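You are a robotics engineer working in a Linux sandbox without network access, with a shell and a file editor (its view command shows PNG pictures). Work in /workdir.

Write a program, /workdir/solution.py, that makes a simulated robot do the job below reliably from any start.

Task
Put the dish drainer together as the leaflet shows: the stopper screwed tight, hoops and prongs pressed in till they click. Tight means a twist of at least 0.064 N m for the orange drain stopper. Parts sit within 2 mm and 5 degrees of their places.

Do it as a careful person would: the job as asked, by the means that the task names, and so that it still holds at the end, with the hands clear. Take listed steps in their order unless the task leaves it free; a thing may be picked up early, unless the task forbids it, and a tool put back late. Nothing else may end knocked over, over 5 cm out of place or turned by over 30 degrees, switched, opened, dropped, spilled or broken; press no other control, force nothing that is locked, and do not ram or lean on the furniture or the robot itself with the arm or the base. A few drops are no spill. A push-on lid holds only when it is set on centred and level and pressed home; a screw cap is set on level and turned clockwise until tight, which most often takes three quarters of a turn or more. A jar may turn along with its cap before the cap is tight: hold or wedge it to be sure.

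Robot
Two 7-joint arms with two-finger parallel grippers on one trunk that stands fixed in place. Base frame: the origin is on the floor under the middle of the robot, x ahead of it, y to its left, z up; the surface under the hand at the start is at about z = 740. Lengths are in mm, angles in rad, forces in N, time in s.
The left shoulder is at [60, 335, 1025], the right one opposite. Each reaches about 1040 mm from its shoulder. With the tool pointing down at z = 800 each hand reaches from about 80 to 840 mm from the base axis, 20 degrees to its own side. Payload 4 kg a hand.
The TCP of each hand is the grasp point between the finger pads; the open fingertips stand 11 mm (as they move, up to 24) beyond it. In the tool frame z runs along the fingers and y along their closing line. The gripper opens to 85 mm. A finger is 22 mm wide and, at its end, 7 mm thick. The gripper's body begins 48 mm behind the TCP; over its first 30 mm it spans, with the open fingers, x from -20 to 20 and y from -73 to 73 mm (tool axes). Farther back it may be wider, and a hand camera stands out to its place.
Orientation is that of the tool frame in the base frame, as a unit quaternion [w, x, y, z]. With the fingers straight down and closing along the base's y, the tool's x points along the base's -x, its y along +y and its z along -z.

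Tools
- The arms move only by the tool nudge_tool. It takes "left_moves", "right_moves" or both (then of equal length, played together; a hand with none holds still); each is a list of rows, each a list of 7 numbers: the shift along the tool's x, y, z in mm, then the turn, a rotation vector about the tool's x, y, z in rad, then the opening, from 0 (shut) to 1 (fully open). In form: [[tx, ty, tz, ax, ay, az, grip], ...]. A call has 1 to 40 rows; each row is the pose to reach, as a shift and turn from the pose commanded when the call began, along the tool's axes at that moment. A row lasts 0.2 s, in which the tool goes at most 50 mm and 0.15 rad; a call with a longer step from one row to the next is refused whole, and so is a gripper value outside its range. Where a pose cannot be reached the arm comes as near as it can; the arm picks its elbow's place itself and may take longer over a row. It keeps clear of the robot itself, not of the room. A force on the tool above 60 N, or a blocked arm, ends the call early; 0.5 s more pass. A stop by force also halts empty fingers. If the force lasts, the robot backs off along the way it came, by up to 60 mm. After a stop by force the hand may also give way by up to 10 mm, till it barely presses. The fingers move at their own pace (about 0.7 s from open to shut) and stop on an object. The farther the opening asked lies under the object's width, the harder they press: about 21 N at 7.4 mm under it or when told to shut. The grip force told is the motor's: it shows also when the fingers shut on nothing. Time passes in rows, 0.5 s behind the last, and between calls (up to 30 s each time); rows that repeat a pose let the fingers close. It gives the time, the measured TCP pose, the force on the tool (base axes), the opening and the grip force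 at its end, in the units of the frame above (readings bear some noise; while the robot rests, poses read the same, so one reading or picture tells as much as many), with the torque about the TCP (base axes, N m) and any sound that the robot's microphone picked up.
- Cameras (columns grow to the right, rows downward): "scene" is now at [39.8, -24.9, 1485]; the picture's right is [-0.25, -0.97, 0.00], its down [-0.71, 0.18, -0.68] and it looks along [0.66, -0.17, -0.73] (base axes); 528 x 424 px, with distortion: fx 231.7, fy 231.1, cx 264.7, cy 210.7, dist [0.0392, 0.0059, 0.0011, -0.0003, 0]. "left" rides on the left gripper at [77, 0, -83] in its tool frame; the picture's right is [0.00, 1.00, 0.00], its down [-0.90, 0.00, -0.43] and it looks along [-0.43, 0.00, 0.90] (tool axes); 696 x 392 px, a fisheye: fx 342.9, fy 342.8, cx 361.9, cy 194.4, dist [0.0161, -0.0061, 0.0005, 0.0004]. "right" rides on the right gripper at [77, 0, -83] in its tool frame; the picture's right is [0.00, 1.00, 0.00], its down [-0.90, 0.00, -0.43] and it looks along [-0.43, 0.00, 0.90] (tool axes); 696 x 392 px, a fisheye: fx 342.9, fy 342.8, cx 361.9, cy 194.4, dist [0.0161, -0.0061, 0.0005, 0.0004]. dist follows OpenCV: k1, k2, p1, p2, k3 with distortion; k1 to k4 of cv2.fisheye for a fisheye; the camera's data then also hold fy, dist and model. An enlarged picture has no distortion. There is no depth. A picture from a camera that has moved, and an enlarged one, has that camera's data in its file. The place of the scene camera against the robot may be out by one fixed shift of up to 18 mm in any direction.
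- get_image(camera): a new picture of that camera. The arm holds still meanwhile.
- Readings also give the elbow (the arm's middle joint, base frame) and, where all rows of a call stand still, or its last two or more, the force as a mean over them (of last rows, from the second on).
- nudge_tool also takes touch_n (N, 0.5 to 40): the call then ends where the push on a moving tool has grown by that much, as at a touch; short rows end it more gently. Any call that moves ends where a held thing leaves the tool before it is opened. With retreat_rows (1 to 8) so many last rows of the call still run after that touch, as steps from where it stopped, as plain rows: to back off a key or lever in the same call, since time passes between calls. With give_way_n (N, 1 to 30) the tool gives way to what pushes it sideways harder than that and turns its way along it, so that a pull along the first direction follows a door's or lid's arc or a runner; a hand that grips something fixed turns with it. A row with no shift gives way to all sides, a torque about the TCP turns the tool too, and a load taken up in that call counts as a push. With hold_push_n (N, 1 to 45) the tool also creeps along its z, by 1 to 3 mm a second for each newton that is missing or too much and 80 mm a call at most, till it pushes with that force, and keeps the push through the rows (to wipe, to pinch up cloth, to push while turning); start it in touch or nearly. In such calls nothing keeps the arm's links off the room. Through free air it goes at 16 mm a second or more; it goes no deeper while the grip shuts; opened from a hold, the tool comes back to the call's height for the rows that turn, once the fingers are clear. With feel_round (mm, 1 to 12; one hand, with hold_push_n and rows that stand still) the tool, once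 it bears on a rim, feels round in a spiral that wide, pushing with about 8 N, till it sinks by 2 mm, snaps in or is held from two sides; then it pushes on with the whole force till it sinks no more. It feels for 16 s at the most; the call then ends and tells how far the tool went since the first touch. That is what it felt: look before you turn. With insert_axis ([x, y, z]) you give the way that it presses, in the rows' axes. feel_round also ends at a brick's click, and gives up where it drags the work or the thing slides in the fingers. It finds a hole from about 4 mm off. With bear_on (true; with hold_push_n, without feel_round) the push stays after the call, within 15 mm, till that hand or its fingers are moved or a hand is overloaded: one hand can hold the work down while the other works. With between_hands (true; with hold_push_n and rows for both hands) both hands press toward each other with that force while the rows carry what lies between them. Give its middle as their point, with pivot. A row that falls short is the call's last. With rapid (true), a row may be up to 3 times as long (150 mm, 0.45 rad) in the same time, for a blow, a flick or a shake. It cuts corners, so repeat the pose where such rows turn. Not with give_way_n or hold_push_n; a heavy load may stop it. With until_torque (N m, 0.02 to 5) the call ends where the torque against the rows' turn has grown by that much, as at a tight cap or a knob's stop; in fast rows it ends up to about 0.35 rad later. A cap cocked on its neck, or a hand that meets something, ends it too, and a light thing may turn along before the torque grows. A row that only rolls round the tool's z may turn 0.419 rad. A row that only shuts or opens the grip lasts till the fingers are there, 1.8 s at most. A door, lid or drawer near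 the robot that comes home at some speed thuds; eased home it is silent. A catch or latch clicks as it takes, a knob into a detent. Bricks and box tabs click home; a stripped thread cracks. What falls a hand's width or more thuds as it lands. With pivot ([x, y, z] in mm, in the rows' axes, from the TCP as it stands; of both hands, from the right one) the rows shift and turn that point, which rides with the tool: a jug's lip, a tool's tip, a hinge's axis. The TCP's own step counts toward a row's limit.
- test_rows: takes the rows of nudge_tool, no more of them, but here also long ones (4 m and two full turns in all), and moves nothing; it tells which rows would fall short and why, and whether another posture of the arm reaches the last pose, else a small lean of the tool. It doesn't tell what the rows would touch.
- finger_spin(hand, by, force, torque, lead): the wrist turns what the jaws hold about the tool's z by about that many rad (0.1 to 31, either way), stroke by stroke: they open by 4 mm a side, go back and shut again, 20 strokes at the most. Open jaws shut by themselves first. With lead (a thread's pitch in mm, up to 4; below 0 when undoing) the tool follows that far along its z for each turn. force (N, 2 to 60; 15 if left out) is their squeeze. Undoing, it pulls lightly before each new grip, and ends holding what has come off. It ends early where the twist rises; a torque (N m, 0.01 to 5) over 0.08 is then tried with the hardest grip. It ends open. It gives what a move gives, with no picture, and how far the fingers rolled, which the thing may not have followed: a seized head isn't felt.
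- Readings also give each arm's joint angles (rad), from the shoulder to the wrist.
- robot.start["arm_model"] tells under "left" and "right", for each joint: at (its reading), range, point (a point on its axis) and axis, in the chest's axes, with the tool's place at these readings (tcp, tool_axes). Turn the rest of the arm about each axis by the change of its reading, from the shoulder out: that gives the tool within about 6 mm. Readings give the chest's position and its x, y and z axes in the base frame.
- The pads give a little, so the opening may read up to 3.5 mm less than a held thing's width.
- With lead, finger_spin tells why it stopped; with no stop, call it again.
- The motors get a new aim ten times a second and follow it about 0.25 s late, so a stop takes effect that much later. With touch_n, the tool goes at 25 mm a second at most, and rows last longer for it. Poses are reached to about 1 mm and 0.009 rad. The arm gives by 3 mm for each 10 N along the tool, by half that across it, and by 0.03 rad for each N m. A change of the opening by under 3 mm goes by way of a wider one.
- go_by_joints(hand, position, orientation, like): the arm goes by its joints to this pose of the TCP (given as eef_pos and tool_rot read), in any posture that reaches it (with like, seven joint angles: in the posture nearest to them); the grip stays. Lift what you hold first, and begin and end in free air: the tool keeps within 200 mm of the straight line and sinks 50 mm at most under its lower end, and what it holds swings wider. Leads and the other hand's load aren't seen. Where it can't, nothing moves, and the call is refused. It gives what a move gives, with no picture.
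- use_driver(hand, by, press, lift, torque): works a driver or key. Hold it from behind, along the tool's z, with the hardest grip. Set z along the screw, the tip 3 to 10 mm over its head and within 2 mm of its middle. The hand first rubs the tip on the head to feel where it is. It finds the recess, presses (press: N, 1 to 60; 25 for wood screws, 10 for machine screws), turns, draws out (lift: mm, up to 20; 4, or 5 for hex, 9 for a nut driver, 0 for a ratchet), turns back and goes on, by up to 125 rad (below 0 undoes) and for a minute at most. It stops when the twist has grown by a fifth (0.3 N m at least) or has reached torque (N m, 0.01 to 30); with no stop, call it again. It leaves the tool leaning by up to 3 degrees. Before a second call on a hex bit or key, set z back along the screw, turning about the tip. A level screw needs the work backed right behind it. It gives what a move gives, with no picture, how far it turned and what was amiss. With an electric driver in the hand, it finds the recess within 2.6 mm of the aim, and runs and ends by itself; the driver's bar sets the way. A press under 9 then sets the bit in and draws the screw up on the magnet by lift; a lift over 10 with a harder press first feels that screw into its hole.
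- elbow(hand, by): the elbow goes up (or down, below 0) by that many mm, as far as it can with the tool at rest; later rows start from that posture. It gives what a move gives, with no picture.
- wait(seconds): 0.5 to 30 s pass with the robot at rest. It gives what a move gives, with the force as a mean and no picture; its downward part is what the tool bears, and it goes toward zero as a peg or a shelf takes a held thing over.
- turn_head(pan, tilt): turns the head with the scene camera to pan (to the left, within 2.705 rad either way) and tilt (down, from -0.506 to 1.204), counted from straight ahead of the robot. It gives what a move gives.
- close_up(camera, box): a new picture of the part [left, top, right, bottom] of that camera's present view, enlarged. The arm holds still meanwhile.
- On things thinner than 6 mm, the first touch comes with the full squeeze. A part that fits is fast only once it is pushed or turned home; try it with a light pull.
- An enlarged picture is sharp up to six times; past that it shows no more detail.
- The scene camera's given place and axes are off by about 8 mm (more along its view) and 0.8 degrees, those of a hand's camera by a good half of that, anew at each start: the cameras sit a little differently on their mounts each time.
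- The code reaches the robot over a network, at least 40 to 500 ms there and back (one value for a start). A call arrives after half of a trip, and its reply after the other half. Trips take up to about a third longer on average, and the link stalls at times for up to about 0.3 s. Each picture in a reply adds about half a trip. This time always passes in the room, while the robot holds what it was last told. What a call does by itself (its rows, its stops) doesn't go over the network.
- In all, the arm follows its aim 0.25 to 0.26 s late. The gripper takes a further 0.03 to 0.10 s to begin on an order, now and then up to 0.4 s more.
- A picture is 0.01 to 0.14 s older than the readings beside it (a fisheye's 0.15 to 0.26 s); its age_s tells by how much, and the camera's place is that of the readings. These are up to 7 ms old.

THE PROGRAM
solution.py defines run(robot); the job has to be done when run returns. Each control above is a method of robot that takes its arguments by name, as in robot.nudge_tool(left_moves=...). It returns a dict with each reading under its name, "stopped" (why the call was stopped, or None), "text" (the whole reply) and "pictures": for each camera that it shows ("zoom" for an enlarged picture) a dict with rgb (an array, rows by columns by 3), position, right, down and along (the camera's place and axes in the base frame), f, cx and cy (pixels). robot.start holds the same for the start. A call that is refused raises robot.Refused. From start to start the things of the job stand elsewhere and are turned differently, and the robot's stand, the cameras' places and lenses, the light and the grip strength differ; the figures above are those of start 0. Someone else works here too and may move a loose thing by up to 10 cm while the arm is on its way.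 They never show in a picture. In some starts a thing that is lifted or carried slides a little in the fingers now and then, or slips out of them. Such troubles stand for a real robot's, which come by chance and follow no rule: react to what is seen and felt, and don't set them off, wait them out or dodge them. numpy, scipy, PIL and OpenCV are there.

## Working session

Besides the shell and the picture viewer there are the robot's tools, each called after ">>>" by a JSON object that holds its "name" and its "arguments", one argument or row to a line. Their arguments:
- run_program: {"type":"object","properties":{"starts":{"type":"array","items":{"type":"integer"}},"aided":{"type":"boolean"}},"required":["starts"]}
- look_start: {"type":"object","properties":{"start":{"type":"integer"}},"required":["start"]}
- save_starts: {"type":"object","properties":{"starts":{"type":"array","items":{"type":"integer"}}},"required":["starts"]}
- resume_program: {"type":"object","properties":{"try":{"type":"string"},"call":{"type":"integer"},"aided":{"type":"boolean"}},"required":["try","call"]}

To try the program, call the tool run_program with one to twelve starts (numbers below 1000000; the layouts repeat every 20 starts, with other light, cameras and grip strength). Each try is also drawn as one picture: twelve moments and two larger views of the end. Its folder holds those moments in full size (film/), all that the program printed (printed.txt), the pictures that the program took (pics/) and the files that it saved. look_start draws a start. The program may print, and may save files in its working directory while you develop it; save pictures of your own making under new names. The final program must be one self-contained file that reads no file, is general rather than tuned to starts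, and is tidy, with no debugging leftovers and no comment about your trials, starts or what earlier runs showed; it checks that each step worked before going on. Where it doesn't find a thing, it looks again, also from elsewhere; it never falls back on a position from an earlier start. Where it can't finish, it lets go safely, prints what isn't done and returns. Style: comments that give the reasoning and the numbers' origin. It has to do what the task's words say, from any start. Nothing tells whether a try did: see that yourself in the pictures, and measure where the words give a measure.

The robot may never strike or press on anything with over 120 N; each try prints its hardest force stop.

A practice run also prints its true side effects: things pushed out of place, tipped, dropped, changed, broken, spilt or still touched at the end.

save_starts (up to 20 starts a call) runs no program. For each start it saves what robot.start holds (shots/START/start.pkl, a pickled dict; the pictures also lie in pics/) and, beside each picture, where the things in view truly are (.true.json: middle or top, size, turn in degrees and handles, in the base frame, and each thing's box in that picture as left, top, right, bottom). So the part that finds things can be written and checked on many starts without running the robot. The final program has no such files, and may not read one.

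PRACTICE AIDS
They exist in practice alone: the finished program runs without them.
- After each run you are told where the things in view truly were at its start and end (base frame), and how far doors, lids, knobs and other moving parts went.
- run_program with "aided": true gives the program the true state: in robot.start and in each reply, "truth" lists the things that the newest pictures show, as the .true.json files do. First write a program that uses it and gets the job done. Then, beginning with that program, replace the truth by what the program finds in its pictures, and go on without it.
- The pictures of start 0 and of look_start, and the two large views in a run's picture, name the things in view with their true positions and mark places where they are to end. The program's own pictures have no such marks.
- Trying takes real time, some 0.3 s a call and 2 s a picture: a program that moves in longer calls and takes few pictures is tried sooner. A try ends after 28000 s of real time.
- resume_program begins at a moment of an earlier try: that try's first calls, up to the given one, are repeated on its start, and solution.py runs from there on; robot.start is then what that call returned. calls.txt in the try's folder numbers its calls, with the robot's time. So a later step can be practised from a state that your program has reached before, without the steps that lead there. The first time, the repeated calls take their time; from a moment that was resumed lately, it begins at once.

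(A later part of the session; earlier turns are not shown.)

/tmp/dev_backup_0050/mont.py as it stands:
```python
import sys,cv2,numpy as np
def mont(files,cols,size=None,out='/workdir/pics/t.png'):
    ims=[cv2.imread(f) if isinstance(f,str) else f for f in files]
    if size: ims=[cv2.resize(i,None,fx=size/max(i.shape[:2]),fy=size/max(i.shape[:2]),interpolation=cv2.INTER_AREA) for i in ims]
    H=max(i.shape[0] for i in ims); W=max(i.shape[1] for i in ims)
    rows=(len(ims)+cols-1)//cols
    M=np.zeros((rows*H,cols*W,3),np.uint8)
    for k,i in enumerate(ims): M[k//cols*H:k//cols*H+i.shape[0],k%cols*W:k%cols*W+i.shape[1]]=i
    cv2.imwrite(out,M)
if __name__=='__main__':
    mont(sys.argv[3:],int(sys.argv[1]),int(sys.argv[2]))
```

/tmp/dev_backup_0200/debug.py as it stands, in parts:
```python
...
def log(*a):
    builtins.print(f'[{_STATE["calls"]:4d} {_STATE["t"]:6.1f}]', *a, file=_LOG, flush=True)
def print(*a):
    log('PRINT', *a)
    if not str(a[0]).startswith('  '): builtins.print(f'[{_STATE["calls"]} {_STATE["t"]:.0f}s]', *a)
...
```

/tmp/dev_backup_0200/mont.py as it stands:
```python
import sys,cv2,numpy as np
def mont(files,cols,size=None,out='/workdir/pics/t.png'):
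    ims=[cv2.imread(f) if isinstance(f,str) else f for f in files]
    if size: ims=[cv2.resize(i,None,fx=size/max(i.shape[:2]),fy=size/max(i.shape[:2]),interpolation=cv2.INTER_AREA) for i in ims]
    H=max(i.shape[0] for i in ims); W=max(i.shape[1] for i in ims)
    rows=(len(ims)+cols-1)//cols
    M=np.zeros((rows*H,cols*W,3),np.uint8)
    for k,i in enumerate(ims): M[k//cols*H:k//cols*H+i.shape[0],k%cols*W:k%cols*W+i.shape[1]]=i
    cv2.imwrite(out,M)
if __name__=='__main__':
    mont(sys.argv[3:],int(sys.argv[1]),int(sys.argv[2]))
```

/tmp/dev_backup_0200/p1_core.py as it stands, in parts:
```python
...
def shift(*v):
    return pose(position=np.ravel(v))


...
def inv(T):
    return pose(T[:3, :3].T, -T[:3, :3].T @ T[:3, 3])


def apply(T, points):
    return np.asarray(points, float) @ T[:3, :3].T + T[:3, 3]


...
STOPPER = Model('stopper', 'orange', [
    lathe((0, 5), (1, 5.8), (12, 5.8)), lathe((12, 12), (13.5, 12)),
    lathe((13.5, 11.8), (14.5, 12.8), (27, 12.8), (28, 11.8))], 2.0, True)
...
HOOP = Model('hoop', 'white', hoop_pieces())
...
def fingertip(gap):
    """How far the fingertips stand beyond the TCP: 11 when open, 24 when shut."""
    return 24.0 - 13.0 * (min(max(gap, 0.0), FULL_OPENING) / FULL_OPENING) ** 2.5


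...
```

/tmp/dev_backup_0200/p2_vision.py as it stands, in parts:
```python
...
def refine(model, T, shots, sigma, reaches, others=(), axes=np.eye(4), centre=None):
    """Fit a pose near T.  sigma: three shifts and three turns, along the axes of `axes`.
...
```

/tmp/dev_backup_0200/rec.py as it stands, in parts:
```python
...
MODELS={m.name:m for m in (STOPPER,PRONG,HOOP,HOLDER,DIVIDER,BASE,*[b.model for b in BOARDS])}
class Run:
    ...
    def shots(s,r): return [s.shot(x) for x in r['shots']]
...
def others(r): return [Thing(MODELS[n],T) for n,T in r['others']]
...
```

```bash
cd /workdir && cat dev/p2_vision.py | sed -n 1,250p
```

```text
# ---------------------------------------------------------------------------- pictures

# The hand camera in the tool frame, from the task's data: 25.5 degrees toward the fingers.
MOUNT = shift(77, 0, -83) @ turn(-Y * math.atan2(0.43, 0.90)) @ turn(Z * math.pi / 2)
WOOD = np.array([1.0, 0.76, 0.53])      # the table's colour, to which each picture is balanced


class Shot:
    """One picture of the hand camera, with the camera's data and the fingers' gap."""

    def __init__(self, picture, gap, lens=np.eye(4), tint=1.0):
        self.rgb = np.asarray(picture['rgb'])
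        self.height, self.width = self.rgb.shape[:2]
        axes = np.stack([picture['right'], picture['down'], picture['along']], 1)
        self.given = pose(Rotation.from_matrix(axes).as_matrix(), picture['position'])
        self.tool, self.gap = self.given @ inv(MOUNT), gap
        self.f = np.array([picture['f'], picture.get('fy', picture['f'])], float)
        self.fisheye = picture['dist'] if picture.get('model') == 'fisheye' else None
        # A fisheye picture's centre is counted from the first pixel's corner, not its middle.
        self.middle = np.array([picture['cx'], picture['cy']]) - 0.5 * (self.fisheye is not None)
        self.corrected(lens, tint)

    def corrected(self, lens, tint):
        """lens: the camera's true pose in its given frame.  tint: gains for red, green and blue."""
        self.frame, self.tint, self.maps = self.given @ lens, tint, {}
        return self

    def pixels(self, c):
        """Pixels of points given in the camera's frame."""
        q = c[..., :2] / np.maximum(c[..., 2:], 1e-3)
        if self.fisheye is not None:
            r = np.linalg.norm(q, axis=-1, keepdims=True) + 1e-9
            t = np.arctan(r)
            q = q / r * t * np.polyval([*self.fisheye[::-1], 1], t * t)
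        return q * self.f + self.middle

    def project(self, points):
        return self.pixels(apply(inv(self.frame), points))

    def within(self, uv, margin=0.0):
        lit = np.linalg.norm(uv - self.middle, axis=-1) < 1.12 * self.f[0] - margin    # the lens shows 65 degrees
        return lit & ((uv >= margin) & (uv <= np.array([self.width, self.height]) - 1 - margin)).all(-1)

    def pick(self, image, uv):
        """The nearest pixels of an image that has this picture's size."""
        u = np.clip(uv[..., 0] + 0.5, 0, self.width - 1).astype(int)
        v = np.clip(uv[..., 1] + 0.5, 0, self.height - 1).astype(int)
        return image[v, u]

    def paint(self, depth, pieces):
        """Draw convex pieces (base frame) into a depth picture."""
        to_camera = inv(self.frame)
        for c in sorted((apply(to_camera, p) for p in pieces), key=lambda c: -c[:, 2].mean()):
            if c[:, 2].min() > 10:
                outline = cv2.convexHull(np.clip(self.pixels(c), -9999, 9999).round().astype(np.int32))
                cv2.fillConvexPoly(depth, outline, float(c[:, 2].mean()))
        return depth

    def cover(self, things=()):
        """Depth picture of what may hide other things: the fingers and the given (model, pose)s."""
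        if 'fingers' not in self.maps:
            depth = np.full((self.height, self.width), 1e6, np.float32)
            self.paint(depth, [apply(self.tool, block(*box)) for box in hand_boxes(self.gap)[:7]])
            self.maps['fingers'] = cv2.erode(depth, np.ones((9, 9), np.uint8))
        pieces = [apply(T, p) for model, T in things for p in model.pieces]
        if not pieces:
            return self.maps['fingers']
        others = self.paint(np.full_like(self.maps['fingers'], 1e6), pieces)
        return np.minimum(self.maps['fingers'], cv2.erode(others, np.ones((5, 5), np.uint8)))

    def smooth(self):
        if 'smooth' not in self.maps:
            self.maps['smooth'] = cv2.GaussianBlur(self.rgb.astype(np.float32), (0, 0), 0.8)
        return self.maps['smooth']

    def colour(self, name):
        """How much each pixel looks like the colour class, from 0 to 1."""
        if name not in self.maps:
            self.maps[name] = colour_class(self.smooth() * self.tint, name).astype(np.float32)
        return self.maps[name]

    def plan_view(self, image, corner, size, z, step, things=()):
        """An image of this picture's size seen from above on the level z; also where it is valid."""
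        xs, ys = (corner[k] + step * np.arange(int(size[k] / step)) for k in (0, 1))
        c = apply(inv(self.frame), np.stack(np.broadcast_arrays(xs[:, None], ys[None], z), -1))
        uv = self.pixels(c)
        valid = (c[..., 2] > 30) & self.within(uv) & (self.pick(self.cover(things), uv) > 1e5)
        return self.pick(image, uv), valid


def ramp(x, low, high):
    return np.clip((x - low) / (high - low), 0, 1)


def colour_class(rgb, name):
    """Green and blue over red tell the things apart at any brightness.  They are about 0.5 and
    0.2 on the orange parts, 0.94 and 0.87 on the white ones, and both over 1.1 on the base."""
    r, g, b = np.moveaxis(rgb + 4.0, -1, 0)
    if name == 'teal':      # blue over green: the cloth has less, the tub more
        return ramp(g / r, 1.05, 1.2) * ramp(b / g, 0.68, 0.78) * ramp(b / g, 1.25, 1.15)
    if name == 'orange':
        return ramp(g / r, 0.69, 0.61) * ramp(r - b, 12, 28)
    if name == 'wood':
        return ramp(g / r, 0.6, 0.66) * ramp(b / r, 0.78, 0.7) * ramp(g, 40, 60)
    if name == 'black':
        return ramp(np.maximum(r, g), 100, 70) * ramp(g / r, 1.25, 1.1)
    return ramp(b / r, 0.62, 0.74) * ramp(g / r, 1.12, 1.05) * ramp(g, 40, 70)


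def tint_of(shots, table):
    """The gains that give the middle of the table its usual colour in this light."""
    views = [s.plan_view(s.smooth(), (300, -600), (400, 800), table, 5.0) for s in shots]
    rgb = np.vstack([image[valid] for image, valid in views])
    rgb = rgb[colour_class(rgb, 'wood') > 0.1] + 4.0
    return WOOD / np.median(rgb / rgb[:, :1], 0) if len(rgb) > 100 else 1.0


# ---------------------------------------------------------------------------- edge fitting
# An edge list holds points in the model's frame, the edge's normal in the picture, and a cue:
# OUTLINE (the model's colour ends along the normal) or RISE (it gets brighter along the normal).

OUTLINE, RISE = 0, 1


def outline_edges(model, shot, M):
    """Points on the model's silhouette; M is its pose in the camera's frame."""
    hulls, found = [], []
    for piece in model.pieces:
        c = apply(M, piece)
        if c[:, 2].min() < 10:
            continue
        q = c[:, :2] / c[:, 2:]
        order = cv2.convexHull(q.astype(np.float32), returnPoints=False)[:, 0]
        a, b = q[order], q[np.roll(order, -1)]
        normal = unit((b - a) @ [[0, -1], [1, 0]])
        normal *= np.sign(((a - a.mean(0)) * normal).sum())
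        hulls.append((normal, (normal * a).sum(1)))
        # Spread the points evenly round the outline, about 7 pixels apart.
        ends = np.r_[0, np.cumsum(np.linalg.norm(b - a, axis=1))]
        s = np.linspace(0, ends[-1], int(np.clip(ends[-1] * shot.f[0] / 7, 6, 240)), endpoint=False)
        s += ends[-1] / len(s) / 2
        k = np.clip(np.searchsorted(ends, s) - 1, 0, len(a) - 1)
        t = ((s - ends[k]) / np.maximum(np.diff(ends)[k], 1e-12))[:, None]
        p0, p1 = piece[order][k], piece[np.roll(order, -1)][k]
        found.append((p0 + t * (p1 - p0), p1 - p0, normal[k]))
    if not found:
        return np.zeros((0, 3)), np.zeros((0, 2)), np.zeros(0, int)
    points, tangents, outward = (np.vstack(part) for part in zip(*found))
    c = apply(M, points)
    beyond = c[:, :2] / c[:, 2:] + outward * 1.5 / shot.f[0]
    free = np.all([(beyond @ n.T - d).max(1) > 0 for n, d in hulls], 0)
    normals = picture_normals(shot, M, points, tangents)
    normals *= np.sign((normals * outward).sum(1))[:, None]
    return points[free], normals[free], np.full(free.sum(), OUTLINE)


def picture_normals(shot, M, points, tangents):
    along = shot.pixels(apply(M, points + 0.1 * unit(tangents))) - shot.pixels(apply(M, points))
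    return unit(along @ [[0, -1], [1, 0]])


def rising_edges(shot, M, points, tangents, brighter):
    """Edges across which the picture gets brighter in the given direction of the model."""
    normals = picture_normals(shot, M, points, tangents)
    away = shot.pixels(apply(M, points + 0.1 * brighter)) - shot.pixels(apply(M, points))
    return points, normals * np.sign((normals * away).sum(1))[:, None], np.full(len(points), RISE)


def rectangle(centre, half, z, spacing):
    """Points along a level rectangle, with the outward direction at each."""
    rows = []
    for k, side in itertools.product((0, 1), (-1, 1)):
        for t in np.arange(-half[1 - k] + 3, half[1 - k] - 2.9, spacing):
            p, n = np.zeros(3), np.zeros(3)
            p[k], p[1 - k], n[k] = side * half[k], t, side
            rows.append(np.r_[p + (*centre, z), n])
    return np.array(rows)


def base_walls():
    """Rows of (point, the way its wall faces, upper or lower) for the base's sharp edges.

    Bores and the seat have a lead-in of 1.5 to 2 mm; the outer edges are rounded by 1 mm."""
    rows = []
    for place, top, outer, bore in SOCKETS:
        out = circle(1.0, n=28)
        rows += [np.c_[out * bore + (*place, top - 1.5), -out, np.ones(28)],
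                 np.c_[out * (outer - 0.3) + (*place, top - 1), out, np.ones(28)],
                 np.c_[out * outer + (*place, FLOOR), out, -np.ones(28)]]
    for half, facing, z, up in ((SEAT_INNER, -1, SEAT_TOP - 1.9, 1), (SEAT_INNER, -1, FLOOR, -1),
                                (SEAT_OUTER, 1, SEAT_TOP - 0.8, 1), (SEAT_OUTER, 1, FLOOR, -1)):
        r = rectangle(SEAT, half, z, 3.0)
        rows.append(np.c_[r[:, :3], facing * r[:, 3:], np.full(len(r), up)])
    return np.vstack(rows)


BASE_WALLS = base_walls()
# Rows of (point, the way to the middle of the rim) for both edges of the holder's rim.
HOLDER_RIM = np.vstack([rectangle((0, 0), (21.5, 37.5), 71.8, 4.0),
                        rectangle((0, 0), (24.0, 40.0), 71.8, 4.0) * (1, 1, 1, -1, -1, -1)])
BASE_OUTLINE = Model('base', 'teal', [np.vstack([
    lathe((1, 11), (9, 16), (21.7, 17.7), at=(x, y, 0)) for x in (-132, 132) for y in (-82, 82)])], 30.0)


def edges_of(model, shot, M):
    """Lit from above, walls are darker than the level surfaces that they meet."""
    eye = inv(M)[:3, 3]
    if model is BASE:
        sight = unit(eye - BASE_WALLS[:, :3])       # from low down, the rim hides the sockets
        rows = BASE_WALLS[((sight * BASE_WALLS[:, 3:6]).sum(1) > 0.1) & (sight[:, 2] > 0.3)]
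        return rising_edges(shot, M, rows[:, :3], np.cross(Z, rows[:, 3:6]), rows[:, 6:] * Z)
    edges = outline_edges(model, shot, M)
    if model is HOLDER and unit(eye - 72 * Z)[2] > 0.3:     # its walls take on the table's colour
        rim = rising_edges(shot, M, HOLDER_RIM[:, :3], np.cross(Z, HOLDER_RIM[:, 3:]), HOLDER_RIM[:, 3:])
        edges = tuple(np.concatenate(pair) for pair in zip(edges, rim))
    return edges


def seek_edges(model, shot, M, reach, cover):
    """Search up to `reach` mm across each of the model's edges for that edge in the picture.

    Returns the points, their normals and cues, the pixels found, mm per pixel, and which were found."""
    points, normals, cue = edges_of(model, shot, M)
    c = apply(M, points)
    uv = shot.pixels(c)
    keep = (c[:, 2] > 20) & shot.within(uv, 4) & (shot.pick(cover, uv) > c[:, 2] + 3)
    if model.colour != 'teal':      # a foot in a black stand shows no edge
        keep &= shot.pick(shot.colour('black'), uv - 2 * normals) < 0.5
    points, normals, cue, uv = points[keep], normals[keep], cue[keep], uv[keep]
    scale = c[keep, 2] / shot.f[0]
    if not len(points):
        return points, normals, cue, uv, scale, np.zeros(0, bool)
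    half = int(np.clip(reach / np.median(scale), 2, 60))
    steps = np.arange(-half - 4, half + 5)
    line = uv[:, None] + steps[None, :, None] * normals[:, None]
    along = (normals @ [[0, -1], [1, 0]])[:, None]

    def sample(image):
        return sum(cv2.remap(image, (line + k * along).astype(np.float32), None, cv2.INTER_LINEAR,
                             borderMode=cv2.BORDER_REPLICATE) for k in (-1.5, 0, 1.5)) / 3

    rgb = sample(shot.smooth())
    change = (rgb[:, 2:] - rgb[:, :-2])[:, 2:-2]
    level = rgb.mean(2)[:, 3:-3] + 40
    strength = np.where((cue == RISE)[:, None], change.sum(2) / math.sqrt(3),
                        np.linalg.norm(change, axis=2)) / level
    mine = sample(shot.colour(model.colour))
    least = 0.25 if model.colour == 'white' else 0.03      # white in the shade looks like wood
```

```bash
cd /workdir && cat dev/rec.py dev/lib.py dev/sub.py; python3 -c "import mujoco" ; python3 -c "import pybullet"; df -h /workdir | tail -1; du -sh runs
```

```text
from lib import *
import json
from PIL import Image
MODELS={m.name:m for m in (STOPPER,PRONG,HOOP,HOLDER,DIVIDER,BASE,*[b.model for b in BOARDS])}
class Run:
    def __init__(s,name):
        s.dir=glob.glob(f'/workdir/runs/{name}*')[0]
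        s.rec=pickle.load(open(s.dir+'/rec.pkl','rb'))
        calls=[int(l.split()[0]) for l in open(s.dir+'/calls.txt') if l.split()[3] in('get_image','close_up')]
        files=sorted((f for f in glob.glob(s.dir+'/pics/*.png') if not os.path.basename(f).startswith('000_')),key=lambda f:int(os.path.basename(f).split('_')[0]))
        s.files=dict(zip(calls,files)); s.n=(len(calls),len(files))
    def picture(s,call):
        f=s.files[call]; d=json.load(open(f[:-4]+'.json')); d['rgb']=np.array(Image.open(f).convert('RGB')); return d
    def shot(s,spec):
        call,gap,lens,tint=spec; sh=Shot(s.picture(call),gap,lens,tint); sh.call=call; return sh
    def shots(s,r): return [s.shot(x) for x in r['shots']]
    def fits(s,model=None,call=None):
        return [r for r in s.rec if 'P' in r and (model is None or r['model']==model) and (call is None or call in [x[0] for x in r['shots']])]
    def finds(s,model=None): return [r for r in s.rec if 'find' in r and (model is None or r['find']==model)]
def others(r): return [Thing(MODELS[n],T) for n,T in r['others']]
def save(ims,cols,size,name='t'):
    fs=[]
    for i,im in enumerate(ims):
        cv2.imwrite(f'/tmp/m{i}.png',im); fs.append(f'/tmp/m{i}.png')
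    os.system(f'python3 /workdir/dev/mont.py {cols} {size} '+' '.join(fs))
import sys,glob,time,pickle,os
DBG=[]
exec(''.join(open(f).read() for f in sorted(glob.glob('/workdir/dev/p[0-9]_*.py'))).replace('fits.append((share + value + bonus, T))','fits.append((share + value + bonus, T)); DBG.append((model.name, anywhere, T, share, value, bonus))'))
sys.path.insert(0,'/workdir/dev')
from mont import mont
def load(run,name):
    o=pickle.load(open(f'/workdir/runs/{run}/{name}.pkl','rb')); return list(o['pictures'].values())[0]
def draw(model,T,shot,im=None,reach=1.0,others=(),z=1):
    if im is None: im=cv2.resize(shot.rgb[:,:,::-1].astype(np.uint8),None,fx=z,fy=z,interpolation=cv2.INTER_CUBIC)
    M=inv(shot.frame)@T
    p,n,_,uv,mm,found=seek_edges(model,shot,M,reach,shot.cover(others))
    q=shot.pixels(apply(M,p)); ok=found&(np.abs(((q-uv)*n).sum(1))*mm<np.maximum(.45,1.1*mm))
    for a,k in zip(q,ok): cv2.circle(im,tuple((((a+.5)*z-.5)*16).round().astype(int)),16,(0,255,0) if k else (255,0,255),-1,cv2.LINE_AA,4)
    return im
def dataset(run):
    return pickle.load(open(f'/workdir/runs/{run}/data.pkl','rb'))
def bgr(p): return np.ascontiguousarray((p.rgb if isinstance(p,Shot) else p['rgb'])[:,:,::-1]).astype(np.uint8)
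RUNS=sorted(os.path.basename(os.path.dirname(f)) for f in glob.glob('/workdir/runs/0[01][09]_*/data.pkl'))
def truths(D):
    out={}
    for d in D:
        for t in d['truth'] or []: out.setdefault(t['name'],{})[tuple(np.round(np.array(t['centre'])/20+.013))]=t
    R={}
    for k,v in out.items():
        l=[]
        for t in v.values():
            if all(np.linalg.norm(np.array(t['centre'])-u['centre'])>8 for u in l): l.append(t)
        R[k]=l
    return R
def shots_of(D,tag,lens=np.eye(4),kind=None):
    tint=tint_of([Shot(d['picture'],d['gap'],lens) for d in D if d['tag']=='over'],740)
    return [Shot(d['picture'],d['gap'],lens,tint) for d in D if d['tag'].startswith(tag) and (kind is None or (kind=='raw')==('model' in d['picture']))]
def sub(f, *pairs):
    s=open(f).read()
    for a,b in pairs:
        assert s.count(a)==1,(f,a[:80],s.count(a))
        s=s.replace(a,b)
    open(f,'w').write(s)
def between(f,a,b,new):
    s=open(f).read(); i=s.index(a); j=s.index(b,i); open(f,'w').write(s[:i]+new+s[j:])
/dev/vda        252G  6.1G   76G   8% /
4.6G	runsTraceback (most recent call last):
  File "<string>", line 1, in <module>
    import pybullet
ModuleNotFoundError: No module named 'pybullet'
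```

```bash
cd /workdir && sed -n 251,330p dev/p2_vision.py; python3 -c "import mujoco; print(mujoco.__version__)"
```

```text
    trust = np.where((cue == RISE)[:, None], 1.0, np.clip(mine[:, :-6] - 0.8 * mine[:, 6:], least, 1))
    inner = strength[:, 1:-1]
    peak = (inner >= strength[:, :-2]) & (inner >= strength[:, 2:])
    nearness = np.exp(-0.7 * (steps[4:-4] / half) ** 2)
    score = np.sqrt(np.maximum(inner, 0)) * peak * trust[:, 1:-1] * nearness
    best, rows = score.argmax(1), np.arange(len(points))
    left, mid, right = (strength[rows, best + k] for k in range(3))
    offset = best - half + np.clip(0.5 * (left - right) / np.minimum(left - 2 * mid + right, -1e-6), -1, 1)
    found = (mid > 0.04) & (score[rows, best] > 0.03)
    return points, normals, cue, uv + offset[:, None] * normals, scale, found


def edges_in_view(model, T, shots, others):
    """How many of the model's edge points the shots should show, if it is at T."""
    return sum(len(seek_edges(model, s, inv(s.frame) @ T, 1.0, s.cover(others))[0]) for s in shots)


def fit_edges(model, shots, places, sigma, reaches, covers):
    """Least squares on the edges, searching ever closer.

    places(x) gives the model's pose in each camera for the parameters x, which start at 0 and
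    are expected within sigma.  Returns x, and for each edge point in view: whether it agrees,
    its normal in the picture and its shot's number."""
    # One more parameter lets the outline grow by 0.3 mm or so; else blur would pass for nearness.
    sigma = np.r_[sigma, 0.3]
    x = np.zeros(len(sigma))
    for reach in reaches:
        seen = [seek_edges(model, shot, M, reach, cover) for shot, M, cover in zip(shots, places(x), covers)]
        _, normals, cue, target, scale, found = (np.concatenate(column) for column in zip(*seen))

        def misses(x):
            uv = np.vstack([shot.pixels(apply(M, s[0])) for shot, M, s in zip(shots, places(x), seen)])
            return ((uv - target) * normals).sum(1) * scale + x[-1] * (cue == OUTLINE)

        r = misses(x)
        slope = np.stack([(misses(x + d) - r) / 1e-3 for d in np.diag(sigma * 1e-3)], 1)
        step = np.zeros(len(x))
        for width in (0.6, 0.4, 0.25, 0.2, 0.2):
            spread = np.maximum(width * reach, 0.6 * scale)
            # Neighbouring points share their errors: eight of them count as one measurement.
            w = found / (1 + ((r + slope @ step) / spread) ** 2) ** 2 / spread ** 2 / 8
            step = -np.linalg.solve((slope.T * w) @ slope + np.eye(len(x)), (slope.T * w) @ r + x / sigma)
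        x = x + step * sigma
        x[-1] = np.clip(x[-1], -0.5, 0.5)
    allowed = 0.9 if model is STOPPER else 0.45     # its knurl has grooves 1.2 deep
    agree = found & (np.abs(misses(x)) < np.maximum(allowed, 1.1 * scale))
    return x, agree, normals, np.repeat(np.arange(len(shots)), [len(s[0]) for s in seen])


def share_of(agree):
    """The share of the edge points that agree; a handful of them proves nothing."""
    return agree.sum() / max(len(agree), 25)


def refine(model, T, shots, sigma, reaches, others=(), axes=np.eye(4), centre=None):
    """Fit a pose near T.  sigma: three shifts and three turns, along the axes of `axes`.

    Returns the pose and the share of the edges in view that agree with it."""
    centre = model.centre if centre is None else centre

    def placed(x):
        return axes @ nudged(inv(axes) @ T, x, centre)

    views = [inv(s.frame) for s in shots]

    def places(x):
        P = placed(x)
        return [V @ P for V in views]

    x, agree, _, _ = fit_edges(model, shots, places, sigma, reaches, [s.cover(others) for s in shots])
    return placed(x), share_of(agree)


# ---------------------------------------------------------------------------- finding the base

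def base_candidates(shots, table):
    """Places of teal patches that could be the base, the likeliest first."""
    corner, step = np.array([100.0, -900.0]), 4.0
    views = [s.plan_view(s.colour('teal'), corner, (900, 1500), table + 15, step) for s in shots]
    teal = sum(v * valid for v, valid in views) / np.maximum(sum(valid for _, valid in views), 1)
3.10.0
```

```bash
cd /workdir && cat dev/p3_find.py
```

```text
# ---------------------------------------------------------------------------- the table from above

def consensus(shots, colour, corner, size, z, step):
    """The share of the shots that show the colour at each place of the level z."""
    views = [s.plan_view(s.colour(colour), corner, size, z, step) for s in shots]
    return sum(v * valid for v, valid in views) / np.maximum(sum(valid for _, valid in views), 2)


class Plan:
    """The table from above: where it is bare, where parts may lie and how high, and the black stands."""

    CORNER, SIZE, STEP = np.array([100.0, -1100.0]), (950, 1700), 2.0

    def __init__(self, shots, base):
        def seen(colour, height):
            return consensus(shots, colour, self.CORNER, self.SIZE, base[2, 3] + height, self.STEP)

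        self.table, self.wood = base[2, 3], seen('wood', 0)
        # A gap in the wood that is far wider than any part is the floor, the leaflet, the tub or the cloth.
        on_base = self.footprint(BASE, base, 25)
        self.open = self.shrunk(~self.shrunk(~(self.shrunk(self.wood > 0.6, 8) | on_base), 85), 70)
        self.stands = cv2.GaussianBlur(seen('black', BOARD + 6) + 0.3 * (1 - seen('wood', BOARD + 2)), (0, 0), 2)
        self.stands *= self.shrunk(self.open, 22) & ~on_base
        # A part may rest on the base's rim and sockets, and on a board even if that isn't found.
        self.floor = np.where(self.footprint(BASE, base, 6), 22.0, BOARD)

    def shrunk(self, mask, radius):
        return self.STEP * cv2.distanceTransform(mask.astype(np.uint8), cv2.DIST_L2, 5) > radius

    def footprint(self, model, T, margin):
        cells = (apply(T, model.corners)[:, :2] - self.CORNER) / self.STEP
        outline = cv2.convexHull(cells[:, ::-1].astype(np.int32))
        return ~self.shrunk(cv2.fillConvexPoly(np.ones(self.wood.shape, np.uint8), outline, 0), margin)

    def at(self, image, points):
        cells = np.clip((points[..., :2] - self.CORNER) / self.STEP + 0.5, 0, np.array(image.shape) - 1)
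        return image[tuple(np.moveaxis(cells.astype(int), -1, 0))]

    def find_board(self, board, others):
        """The pose at which the board's black stands show, with wood beside them; or None."""
        taken = np.any([self.footprint(*other, 5) for other in others] + [self.stands < 0.4], 0)
        spots = (self.CORNER + self.STEP * np.argwhere(~taken)) @ (1, 1j)
        yaws, n = np.arange(0, 360, 1.5) * DEG, len(board.black)
        pattern = np.exp(1j * yaws)[:, None] * ((np.array(board.black + board.bare) - board.black[-1]) @ (1, 1j))
        best, least = None, 0.2
        for spot in spots:
            points = spot + pattern
            shown = np.minimum(self.at(self.stands, np.stack([points.real, points.imag], -1)), 0.8)
            score = shown[:, :n].mean(1) - shown[:, n:].mean(1)
            if score.max() > least:
                least = score.max()
                best = shift(spot.real, spot.imag, self.table) @ turn(Z * yaws[score.argmax()])
        return None if best is None else best @ shift(-np.r_[board.black[-1], 0])


# ---------------------------------------------------------------------------- finding the parts

UPRIGHT, ON_EDGE, FLAT_ON, INVERTED = (turn(v * math.pi / 2) for v in (0 * X, X, Y, 2 * X))
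SELF_STANDING = (STOPPER, HOLDER)       # the others stand only in a stand or socket


class Search:
    """Where each view shows a part's colour, projected onto the table under a box of the room."""

    STEP, RIM = 2.0, 130.0

    def __init__(self, model, shots, low, high, known, plan):
        self.model, self.plan, self.low, self.high, self.corner = model, plan, low, high, low[:2] - self.RIM
        self.views = []
        for shot in shots:
            image = np.dstack([shot.colour(model.colour), shot.colour('black')])
            image, valid = shot.plan_view(image, self.corner, (high - low)[:2] + 2 * self.RIM, low[2], self.STEP, known)
            valid[[0, -1]] = valid[:, [0, -1]] = False
            # Thin parts must not fall between the probes; a black stand may hide a part's foot.
            black = 0.55 * image[..., 1]
            on, round_it = (np.maximum(c, black) for c in (cv2.dilate(image[..., 0], np.ones((3, 3))), image[..., 0]))
            # Views from afar count less.
            eye = shot.frame[:3, 3]
            spots = self.corner + self.STEP * np.moveaxis(np.indices(valid.shape), 0, -1)
            sight = valid * ramp(np.linalg.norm(spots - eye[:2], axis=-1) / (eye[2] - low[2]), 2.2, 0.9)
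            self.views.append((eye, np.dstack([on * sight, round_it * sight, sight]).astype(np.float32)))
        # The probes, from the part's middle: all over it, then just inside its outmost corners.
        self.random = np.random.default_rng(0)
        self.inside = self.random.choice(skin(model.pieces, 3.0, -1.0), 32) - model.centre
        if model is HOLDER:         # five on each face
            face = [(0, 0), *itertools.product((-0.8, 0.8), repeat=2)]
            self.inside = np.array([np.roll((side, a, b), k) for a, b in face for k in range(3)
                                    for side in (-1, 1)]) * (24, 40, 36)
        ways = unit(self.random.normal(size=(60, 3)) / np.ptp(model.corners, axis=0))
        self.hull = model.corners[np.unique((ways @ model.corners.T).argmax(1))] - model.centre
        self.probes = np.vstack([self.inside, self.hull - unit(self.hull)])

    def spots(self, eye, points):
        drop = (eye[2] - self.low[2]) / np.maximum(eye[2] - points[..., 2:], 1)
        return (eye[:2] - self.corner + (points[..., :2] - eye[:2]) * drop) / self.STEP

    @staticmethod
    def read(image, spots):
        at = np.moveaxis(spots + 0.5, -1, 0).astype(np.intp)
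        return np.moveaxis(image.reshape(-1, 3)[np.ravel_multi_index(at, image.shape[:2], 'clip')], -1, 0)

    def agreed(self, points):
        """The share of the views that see each point which show the colour there."""
        on, _, sight = sum(self.read(image, self.spots(eye, points)) for eye, image in self.views)
        return on / np.maximum(sight, 1.6)

    def match(self, R, points):
        """For each set of probes: the colour on them less that 4 mm outside their outline."""
        total, count, weights = np.zeros(len(points)), np.zeros(len(points)), np.ones(points.shape[:2])
        ways = circle(1.0, n=12)[:, :2]
        if self.model is HOLDER:    # only its upper faces are lit well enough to look white
            facing = np.sign(self.probes) * (abs(self.probes) == (24, 40, 36))
            weights = ramp(R[:, 2] @ facing.T, 0.3, 0.8)
        weights /= weights.sum(1)[:, None]
        for eye, image in self.views:
            rows = self.read(image, self.spots(eye, points[:, :6]))[2].any(1)
            spots = self.spots(eye, points[rows])
            outmost = np.take_along_axis(spots, (ways @ spots.transpose(0, 2, 1)).argmax(2)[..., None], 1)
            on, _, seen = (self.read(image, spots) * weights[rows]).sum(2)
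            _, round_it, seen_round = self.read(image, outmost + ways * 4 / self.STEP).mean(2)
            # Glare can spoil a view, so none counts for less than nothing.
            total[rows] += np.maximum((2 * on - seen) * seen_round - round_it * seen, 0)
            count[rows] += seen * seen_round
        return total / np.maximum(count, 1.6)

    def foot(self, R):
        return (R[:, 2] @ self.hull.T).min(1)

    def score(self, R, p):
        """How likely the part is at these turns and places of its middle, up to about 1."""
        points = self.probes @ R.transpose(0, 2, 1) + p[:, None]
        heights = points[..., 2] - self.low[2]
        clear = (heights - self.plan.at(self.plan.floor, points)).min(1)
        odd = ramp(heights.min(1), -1, -7) + 0.2 * ramp(clear, 2, 15)       # sunk, afloat
        if self.model in SELF_STANDING:
            odd += 0.03 * (R[:, 2, 2] < 0.95)
        else:       # out of a stand it most likely lies flat, and never stands on its head
            odd += 0.15 * ramp(np.ptp(heights, axis=1), 40, 70) + (R[:, 2, 2] < -0.5)
        return self.match(R, points) - odd

    def value(self, T):
        return self.score(T[None, :3, :3], apply(T, self.model.centre)[None])[0]

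    def scatter(self):
        """Random poses through the coloured spots of the room, most of them at rest."""
        random, plan = self.random, self.plan
        grid = np.stack(np.meshgrid(*(np.arange(a + 2, b, 5.0) for a, b in zip(self.low, self.high)), indexing='ij'), -1)
        patches, _ = label((self.agreed(grid) > 0.66) & plan.at(plan.open, grid), np.ones((3, 3, 3)))
        # A wide patch of the colour gets few more tries than a part.
        sizes = np.bincount(patches.ravel())[patches].ravel()
        chance = (patches.ravel() > 0) * np.minimum(sizes / 30, (sizes / 30) ** -0.7) + 1e-9
        n = int(np.clip(chance.sum() * 40, 12000, 40000))
        rests = np.array([UPRIGHT, UPRIGHT, ON_EDGE, ON_EDGE, FLAT_ON, INVERTED])[:, :3, :3]
        R = Rotation.from_rotvec(np.outer(random.uniform(0, 2 * math.pi, n), Z)).as_matrix() @ random.choice(rests, n)
        any_way = np.arange(n) % 4 == 0
        R[any_way] = Rotation.random(any_way.sum(), random_state=0).as_matrix()
        p = random.choice(grid.reshape(-1, 3), n, p=chance / chance.sum())
        p -= np.einsum('nij,nj->ni', R, random.choice(self.inside, n))
        p[:, 2] = self.low[2] + random.uniform(0, plan.at(plan.floor, p)) - self.foot(R)
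        return R, p

    def guesses(self):
        """The likeliest poses: random ones are scored, and the better ones are bred."""
        model, random = self.model, self.random
        R, p = self.scatter()
        value = np.concatenate([self.score(R[k:k + 4000], p[k:k + 4000]) for k in range(0, len(p), 4000)])
        for keep, spread in zip((800, 500, 300, 200, 150, 100), (6, 5, 4, 3, 2, 1)):
            # Only the best pose of each place and attitude lives on, and each region keeps its best
            # few, so that a wide patch of glare doesn't crowd out a part.
            order = np.argsort(-value)
            kind = np.c_[p / 12, 2 * R[:, 2, 2], 2 * abs(R[:, 0, 2 if model.round else 0])].round()
            best = order[np.sort(np.unique(kind[order], axis=0, return_index=True)[1])]
            best = best[np.argsort(0.04 * np.log1p(places_in(p[best, :2] // 70 @ (1, 1000))) - value[best])[:keep]]
            R, p, value = R[best], p[best], value[best]
            for k in range(12):
                free = (1, 1, 1) if k % 2 else (0, 0, 1)      # every other step keeps it resting as it is
                R1 = Rotation.from_rotvec(random.normal(0, spread / model.radius, p.shape) * free).as_matrix() @ R
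                p1 = p + random.normal(0, 0.6 * spread, p.shape) * (1, 1, free[0])
                value1 = self.score(R1, p1)
                better = value1 > value
                R[better], p[better], value[better] = R1[better], p1[better], value1[better]
        found = []
        for k in np.argsort(-value):
            T = pose(R[k], p[k]) @ shift(-model.centre)
            near = [other for _, other in found if np.linalg.norm(apply(T - other, model.centre)) < 40]
            if value[k] > 0.2 and all(model.apart(T, other) > 10 for other in near):
                found.append((value[k] - 0.03 * len(near), T))
        return [T for _, T in sorted(found, key=lambda guess: -guess[0])]


def places_in(groups):
    """For each item, how many earlier ones are of its group."""
    order = np.argsort(groups, kind='stable')
    places = np.empty(len(groups))
    places[order] = np.arange(len(groups)) - np.searchsorted(groups[order], groups[order])
    return places


def sharpest(shots, point, count=4):
    """The views that show the point in most detail."""
    showing = [s for s in shots if s.within(s.project(point), 15) and s.pick(s.cover(), s.project(point)) > 1e5]
    return sorted(showing, key=lambda s: np.linalg.norm(s.frame[:3, 3] - point) / s.f[0])[:count]


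def upright(T):
    return T[2, 2] > 0.9999


def fit_part(model, T, shots, others, spread=4.0):
    """Fit a part that is within about `spread` mm of T; one that stands upright stays so."""
    turning = spread / model.radius
    rising, tipping = (0.7, FLAT) if upright(T) else (spread / 2, turning)
    reaches = (1.5 * spread, spread, spread / 2, 1.2)
    return refine(model, T, shots, (spread, spread, rising, tipping, tipping, turning), reaches, others)


def variants(model, guess, table):
    """Poses that look much like the guess from afar, each with a bonus for how usual it is."""
    turns = np.arange(0, 360, 90 if model is HOLDER else 180) * DEG
    found = [(guess @ shift(model.centre) @ turn(X * a) @ shift(-model.centre), 0.0) for a in turns]
    if model not in SELF_STANDING:
        found = [(T, bonus) for T, bonus in found if T[2, 2] > -0.5]
    for T, _ in list(found):
        if T[2, 2] > 0.9:
            T = nudged(T, np.r_[0, 0, 0, rotvec(swing(T[:3, 2], Z))], model.centre)
            heights = (0.0, BOARD) if model in SELF_STANDING else (BOARD,)
            found += [(shift(0, 0, table + h - T[2, 3]) @ T, 0.05 if model in SELF_STANDING else 0.3)
                      for h in heights if abs(table + h - T[2, 3]) < 12] + [(T, 0.02)]
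    return found


def find_parts(model, count, shots, low, high, known, plan, guesses, anywhere=True):
    """Up to `count` parts of this kind in a box over the table: just at the guesses, or anywhere."""
    search, fits, found = Search(model, shots, low, high, known, plan), [], []
    for guess in guesses + search.guesses()[:8 + 4 * count] if anywhere else guesses:
        views = sharpest(shots, apply(guess, model.centre))
        for T, bonus in variants(model, guess, low[2]) if anywhere else [(guess, 0.15)]:
            T, share = fit_part(model, T, views, known, 7 if model is HOLDER else 4) if len(views) > 1 else (T, 0)
            value = search.value(T) + 0.3 * (model is HOLDER and T[2, 2] > 0.5)     # its rim is harder to fit
            if share > 0.4 and value + bonus > 0.2:
                fits.append((share + value + bonus, T))
    for _, T in sorted(fits, key=lambda fit: -fit[0]):
        if len(found) < count and all(np.linalg.norm(apply(T - other.pose, model.centre)) > 20 for other in found):
            found.append(Thing(model, T))
    return found
```

```bash
cd /workdir && grep -h "HELD" runs/01[5-8]_*/log.txt | python3 -c "
import sys,re,numpy as np
import glob
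for f in sorted(glob.glob('/workdir/runs/01[5-8]_*/log.txt')):
    last=None
    for l in open(f):
        m=re.search(r'\[ *(\d+).*HELD (\w+) true-gripped (\[.*?\]) true-est (\[.*?\]) (.*)',l)
        if not m: continue
        a=np.array(eval(m[3])); b=np.array(eval(m[4]))
        if np.linalg.norm(a)>3.5 and np.linalg.norm(a)<30:
            if last is None or np.linalg.norm(a-last)>1.5: print(f[14:25],m[1],m[2],a,b,m[5])
            last=a
        else: last=None
"; grep -c HELD runs/01[5-8]_*/log.txt | awk -F: '{s+=$2} END {print s}'
```

```text
015_start41 234 prong [1.3 1.  3.1] [0.5 1.  2.1] tilt true 0 gripped 0.3 est 0.1
015_start41 1256 hoop [ 1.3 -0.9  3.2] [ 1.  -0.8  1.4] tilt true 90 gripped 90.2 est 90.3
015_start43 98 stopper [-2.5  0.3 -5.7] [-2.2  0.3 -5.4] tilt true 1 gripped 0.1 est 0.1
015_start45 96 stopper [-4.  -1.   1.9] [-4.  -1.   1.9] tilt true 2 gripped 0.2 est 0.3
015_start48 328 hoop [-0.9 -1.4 -5.1] [-0.1 -1.4 -4.7] tilt true 0 gripped 0.2 est 0.1
015_start48 404 hoop [ 0.4 -0.3 -4.3] [ 1.9 -0.6 -3.9] tilt true 1 gripped 0.4 est 1.3
016_start60 314 prong [-0.8  0.6  3.4] [-2.   0.8  2. ] tilt true 0 gripped 0.2 est 0.3
016_start61 149 hoop [-1.1 -0.5  5.2] [ 1.   0.3 -1.2] tilt true 1 gripped 0.1 est 0.7
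016_start61 309 prong [-0.6 -0.6  3.4] [-0.7 -0.5  2.8] tilt true 1 gripped 0.8 est 0.3
017_start62 156 prong [-0.4 -1.1  5.3] [ 1.3 -1.1  0.8] tilt true 1 gripped 0.3 est 0.5
017_start64 490 holder [-0.3 -1.1  3.4] [-0.4 -0.6 -0.3] tilt true 1 gripped 0.3 est 0.5
017_start78 591 holder [-0.9  0.4  7.7] [-0.8  0.3  1.1] tilt true 0 gripped 0.3 est 0.3
018_start70 285 hoop [-0.1  0.4 -8. ] [ 0.8  0.1 -1.6] tilt true 0 gripped 0.3 est 0.4
018_start70 433 hoop [ 0.1 -0.9 -4.5] [ 1.4 -1.  -0.7] tilt true 1 gripped 0.3 est 0.5
477
```

```bash
cd /workdir/dev && cat > t50.py <<'EOF'
from rec import *
import sys
def fitter(model,shots,oth,width):
    tool=shots[0].tool
    def fit(H,slide,reaches):
        pad=apply(inv(H),(0,0,fingertip(width)-10))
        rolling=0.03 if model is HOOP else 0.01
        T,q=refine(model,tool@H,shots,(slide,0.4,slide,rolling,0.02,rolling),reaches+(4,2.5,1.5,1,0.8),oth,tool,pad)
        return inv(tool)@T,q
    return fit
out=[]
for pat in sys.argv[2:]:
  for d in sorted(glob.glob('/workdir/runs/'+pat)):
    R=Run(os.path.basename(d))
    for r in R.rec:
        if 'held' not in r: continue
        model=MODELS[r['held']]; shots=R.shots(r); fit=fitter(model,shots,others(r),r['width']); G=r['gripped']
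        t0=time.process_time()
        res=[fit(G,1.2,()), fit(G,5 if model is STOPPER else 12,(9,6))]
        for dx,dz in ((7,0),(-7,0),(0,7),(0,-7),(7,7),(-7,7),(7,-7),(-7,-7)):
            res.append(fit(shift(dx,0,dz)@G,4,(5,)))
        true=None if not r['true'] else apply(inv(shots[0].tool),r['true']['centre'])-apply(G,model.centre)
        out.append(dict(run=os.path.basename(d),call=shots[-1].call,model=model.name,n=len(shots),true=true,res=[(apply(H-G,model.centre),q) for H,q in res],t=time.process_time()-t0))
pickle.dump(out,open(sys.argv[1],'wb'))
EOF
export OMP_NUM_THREADS=1 OPENBLAS_NUM_THREADS=1
(timeout 560 python3 t50.py /tmp/h1.pkl '017_*' > /tmp/h1.log 2>&1 &) ; timeout 560 python3 t50.py /tmp/h2.pkl 019_start207 019_start210 '018_*' '016_*'; sleep 5; cat /tmp/h1.log; ls -la /tmp/h?.pkl
```

```text
-rw-r--r-- 1 agent agent 153051 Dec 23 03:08 /tmp/h2.pkl
```

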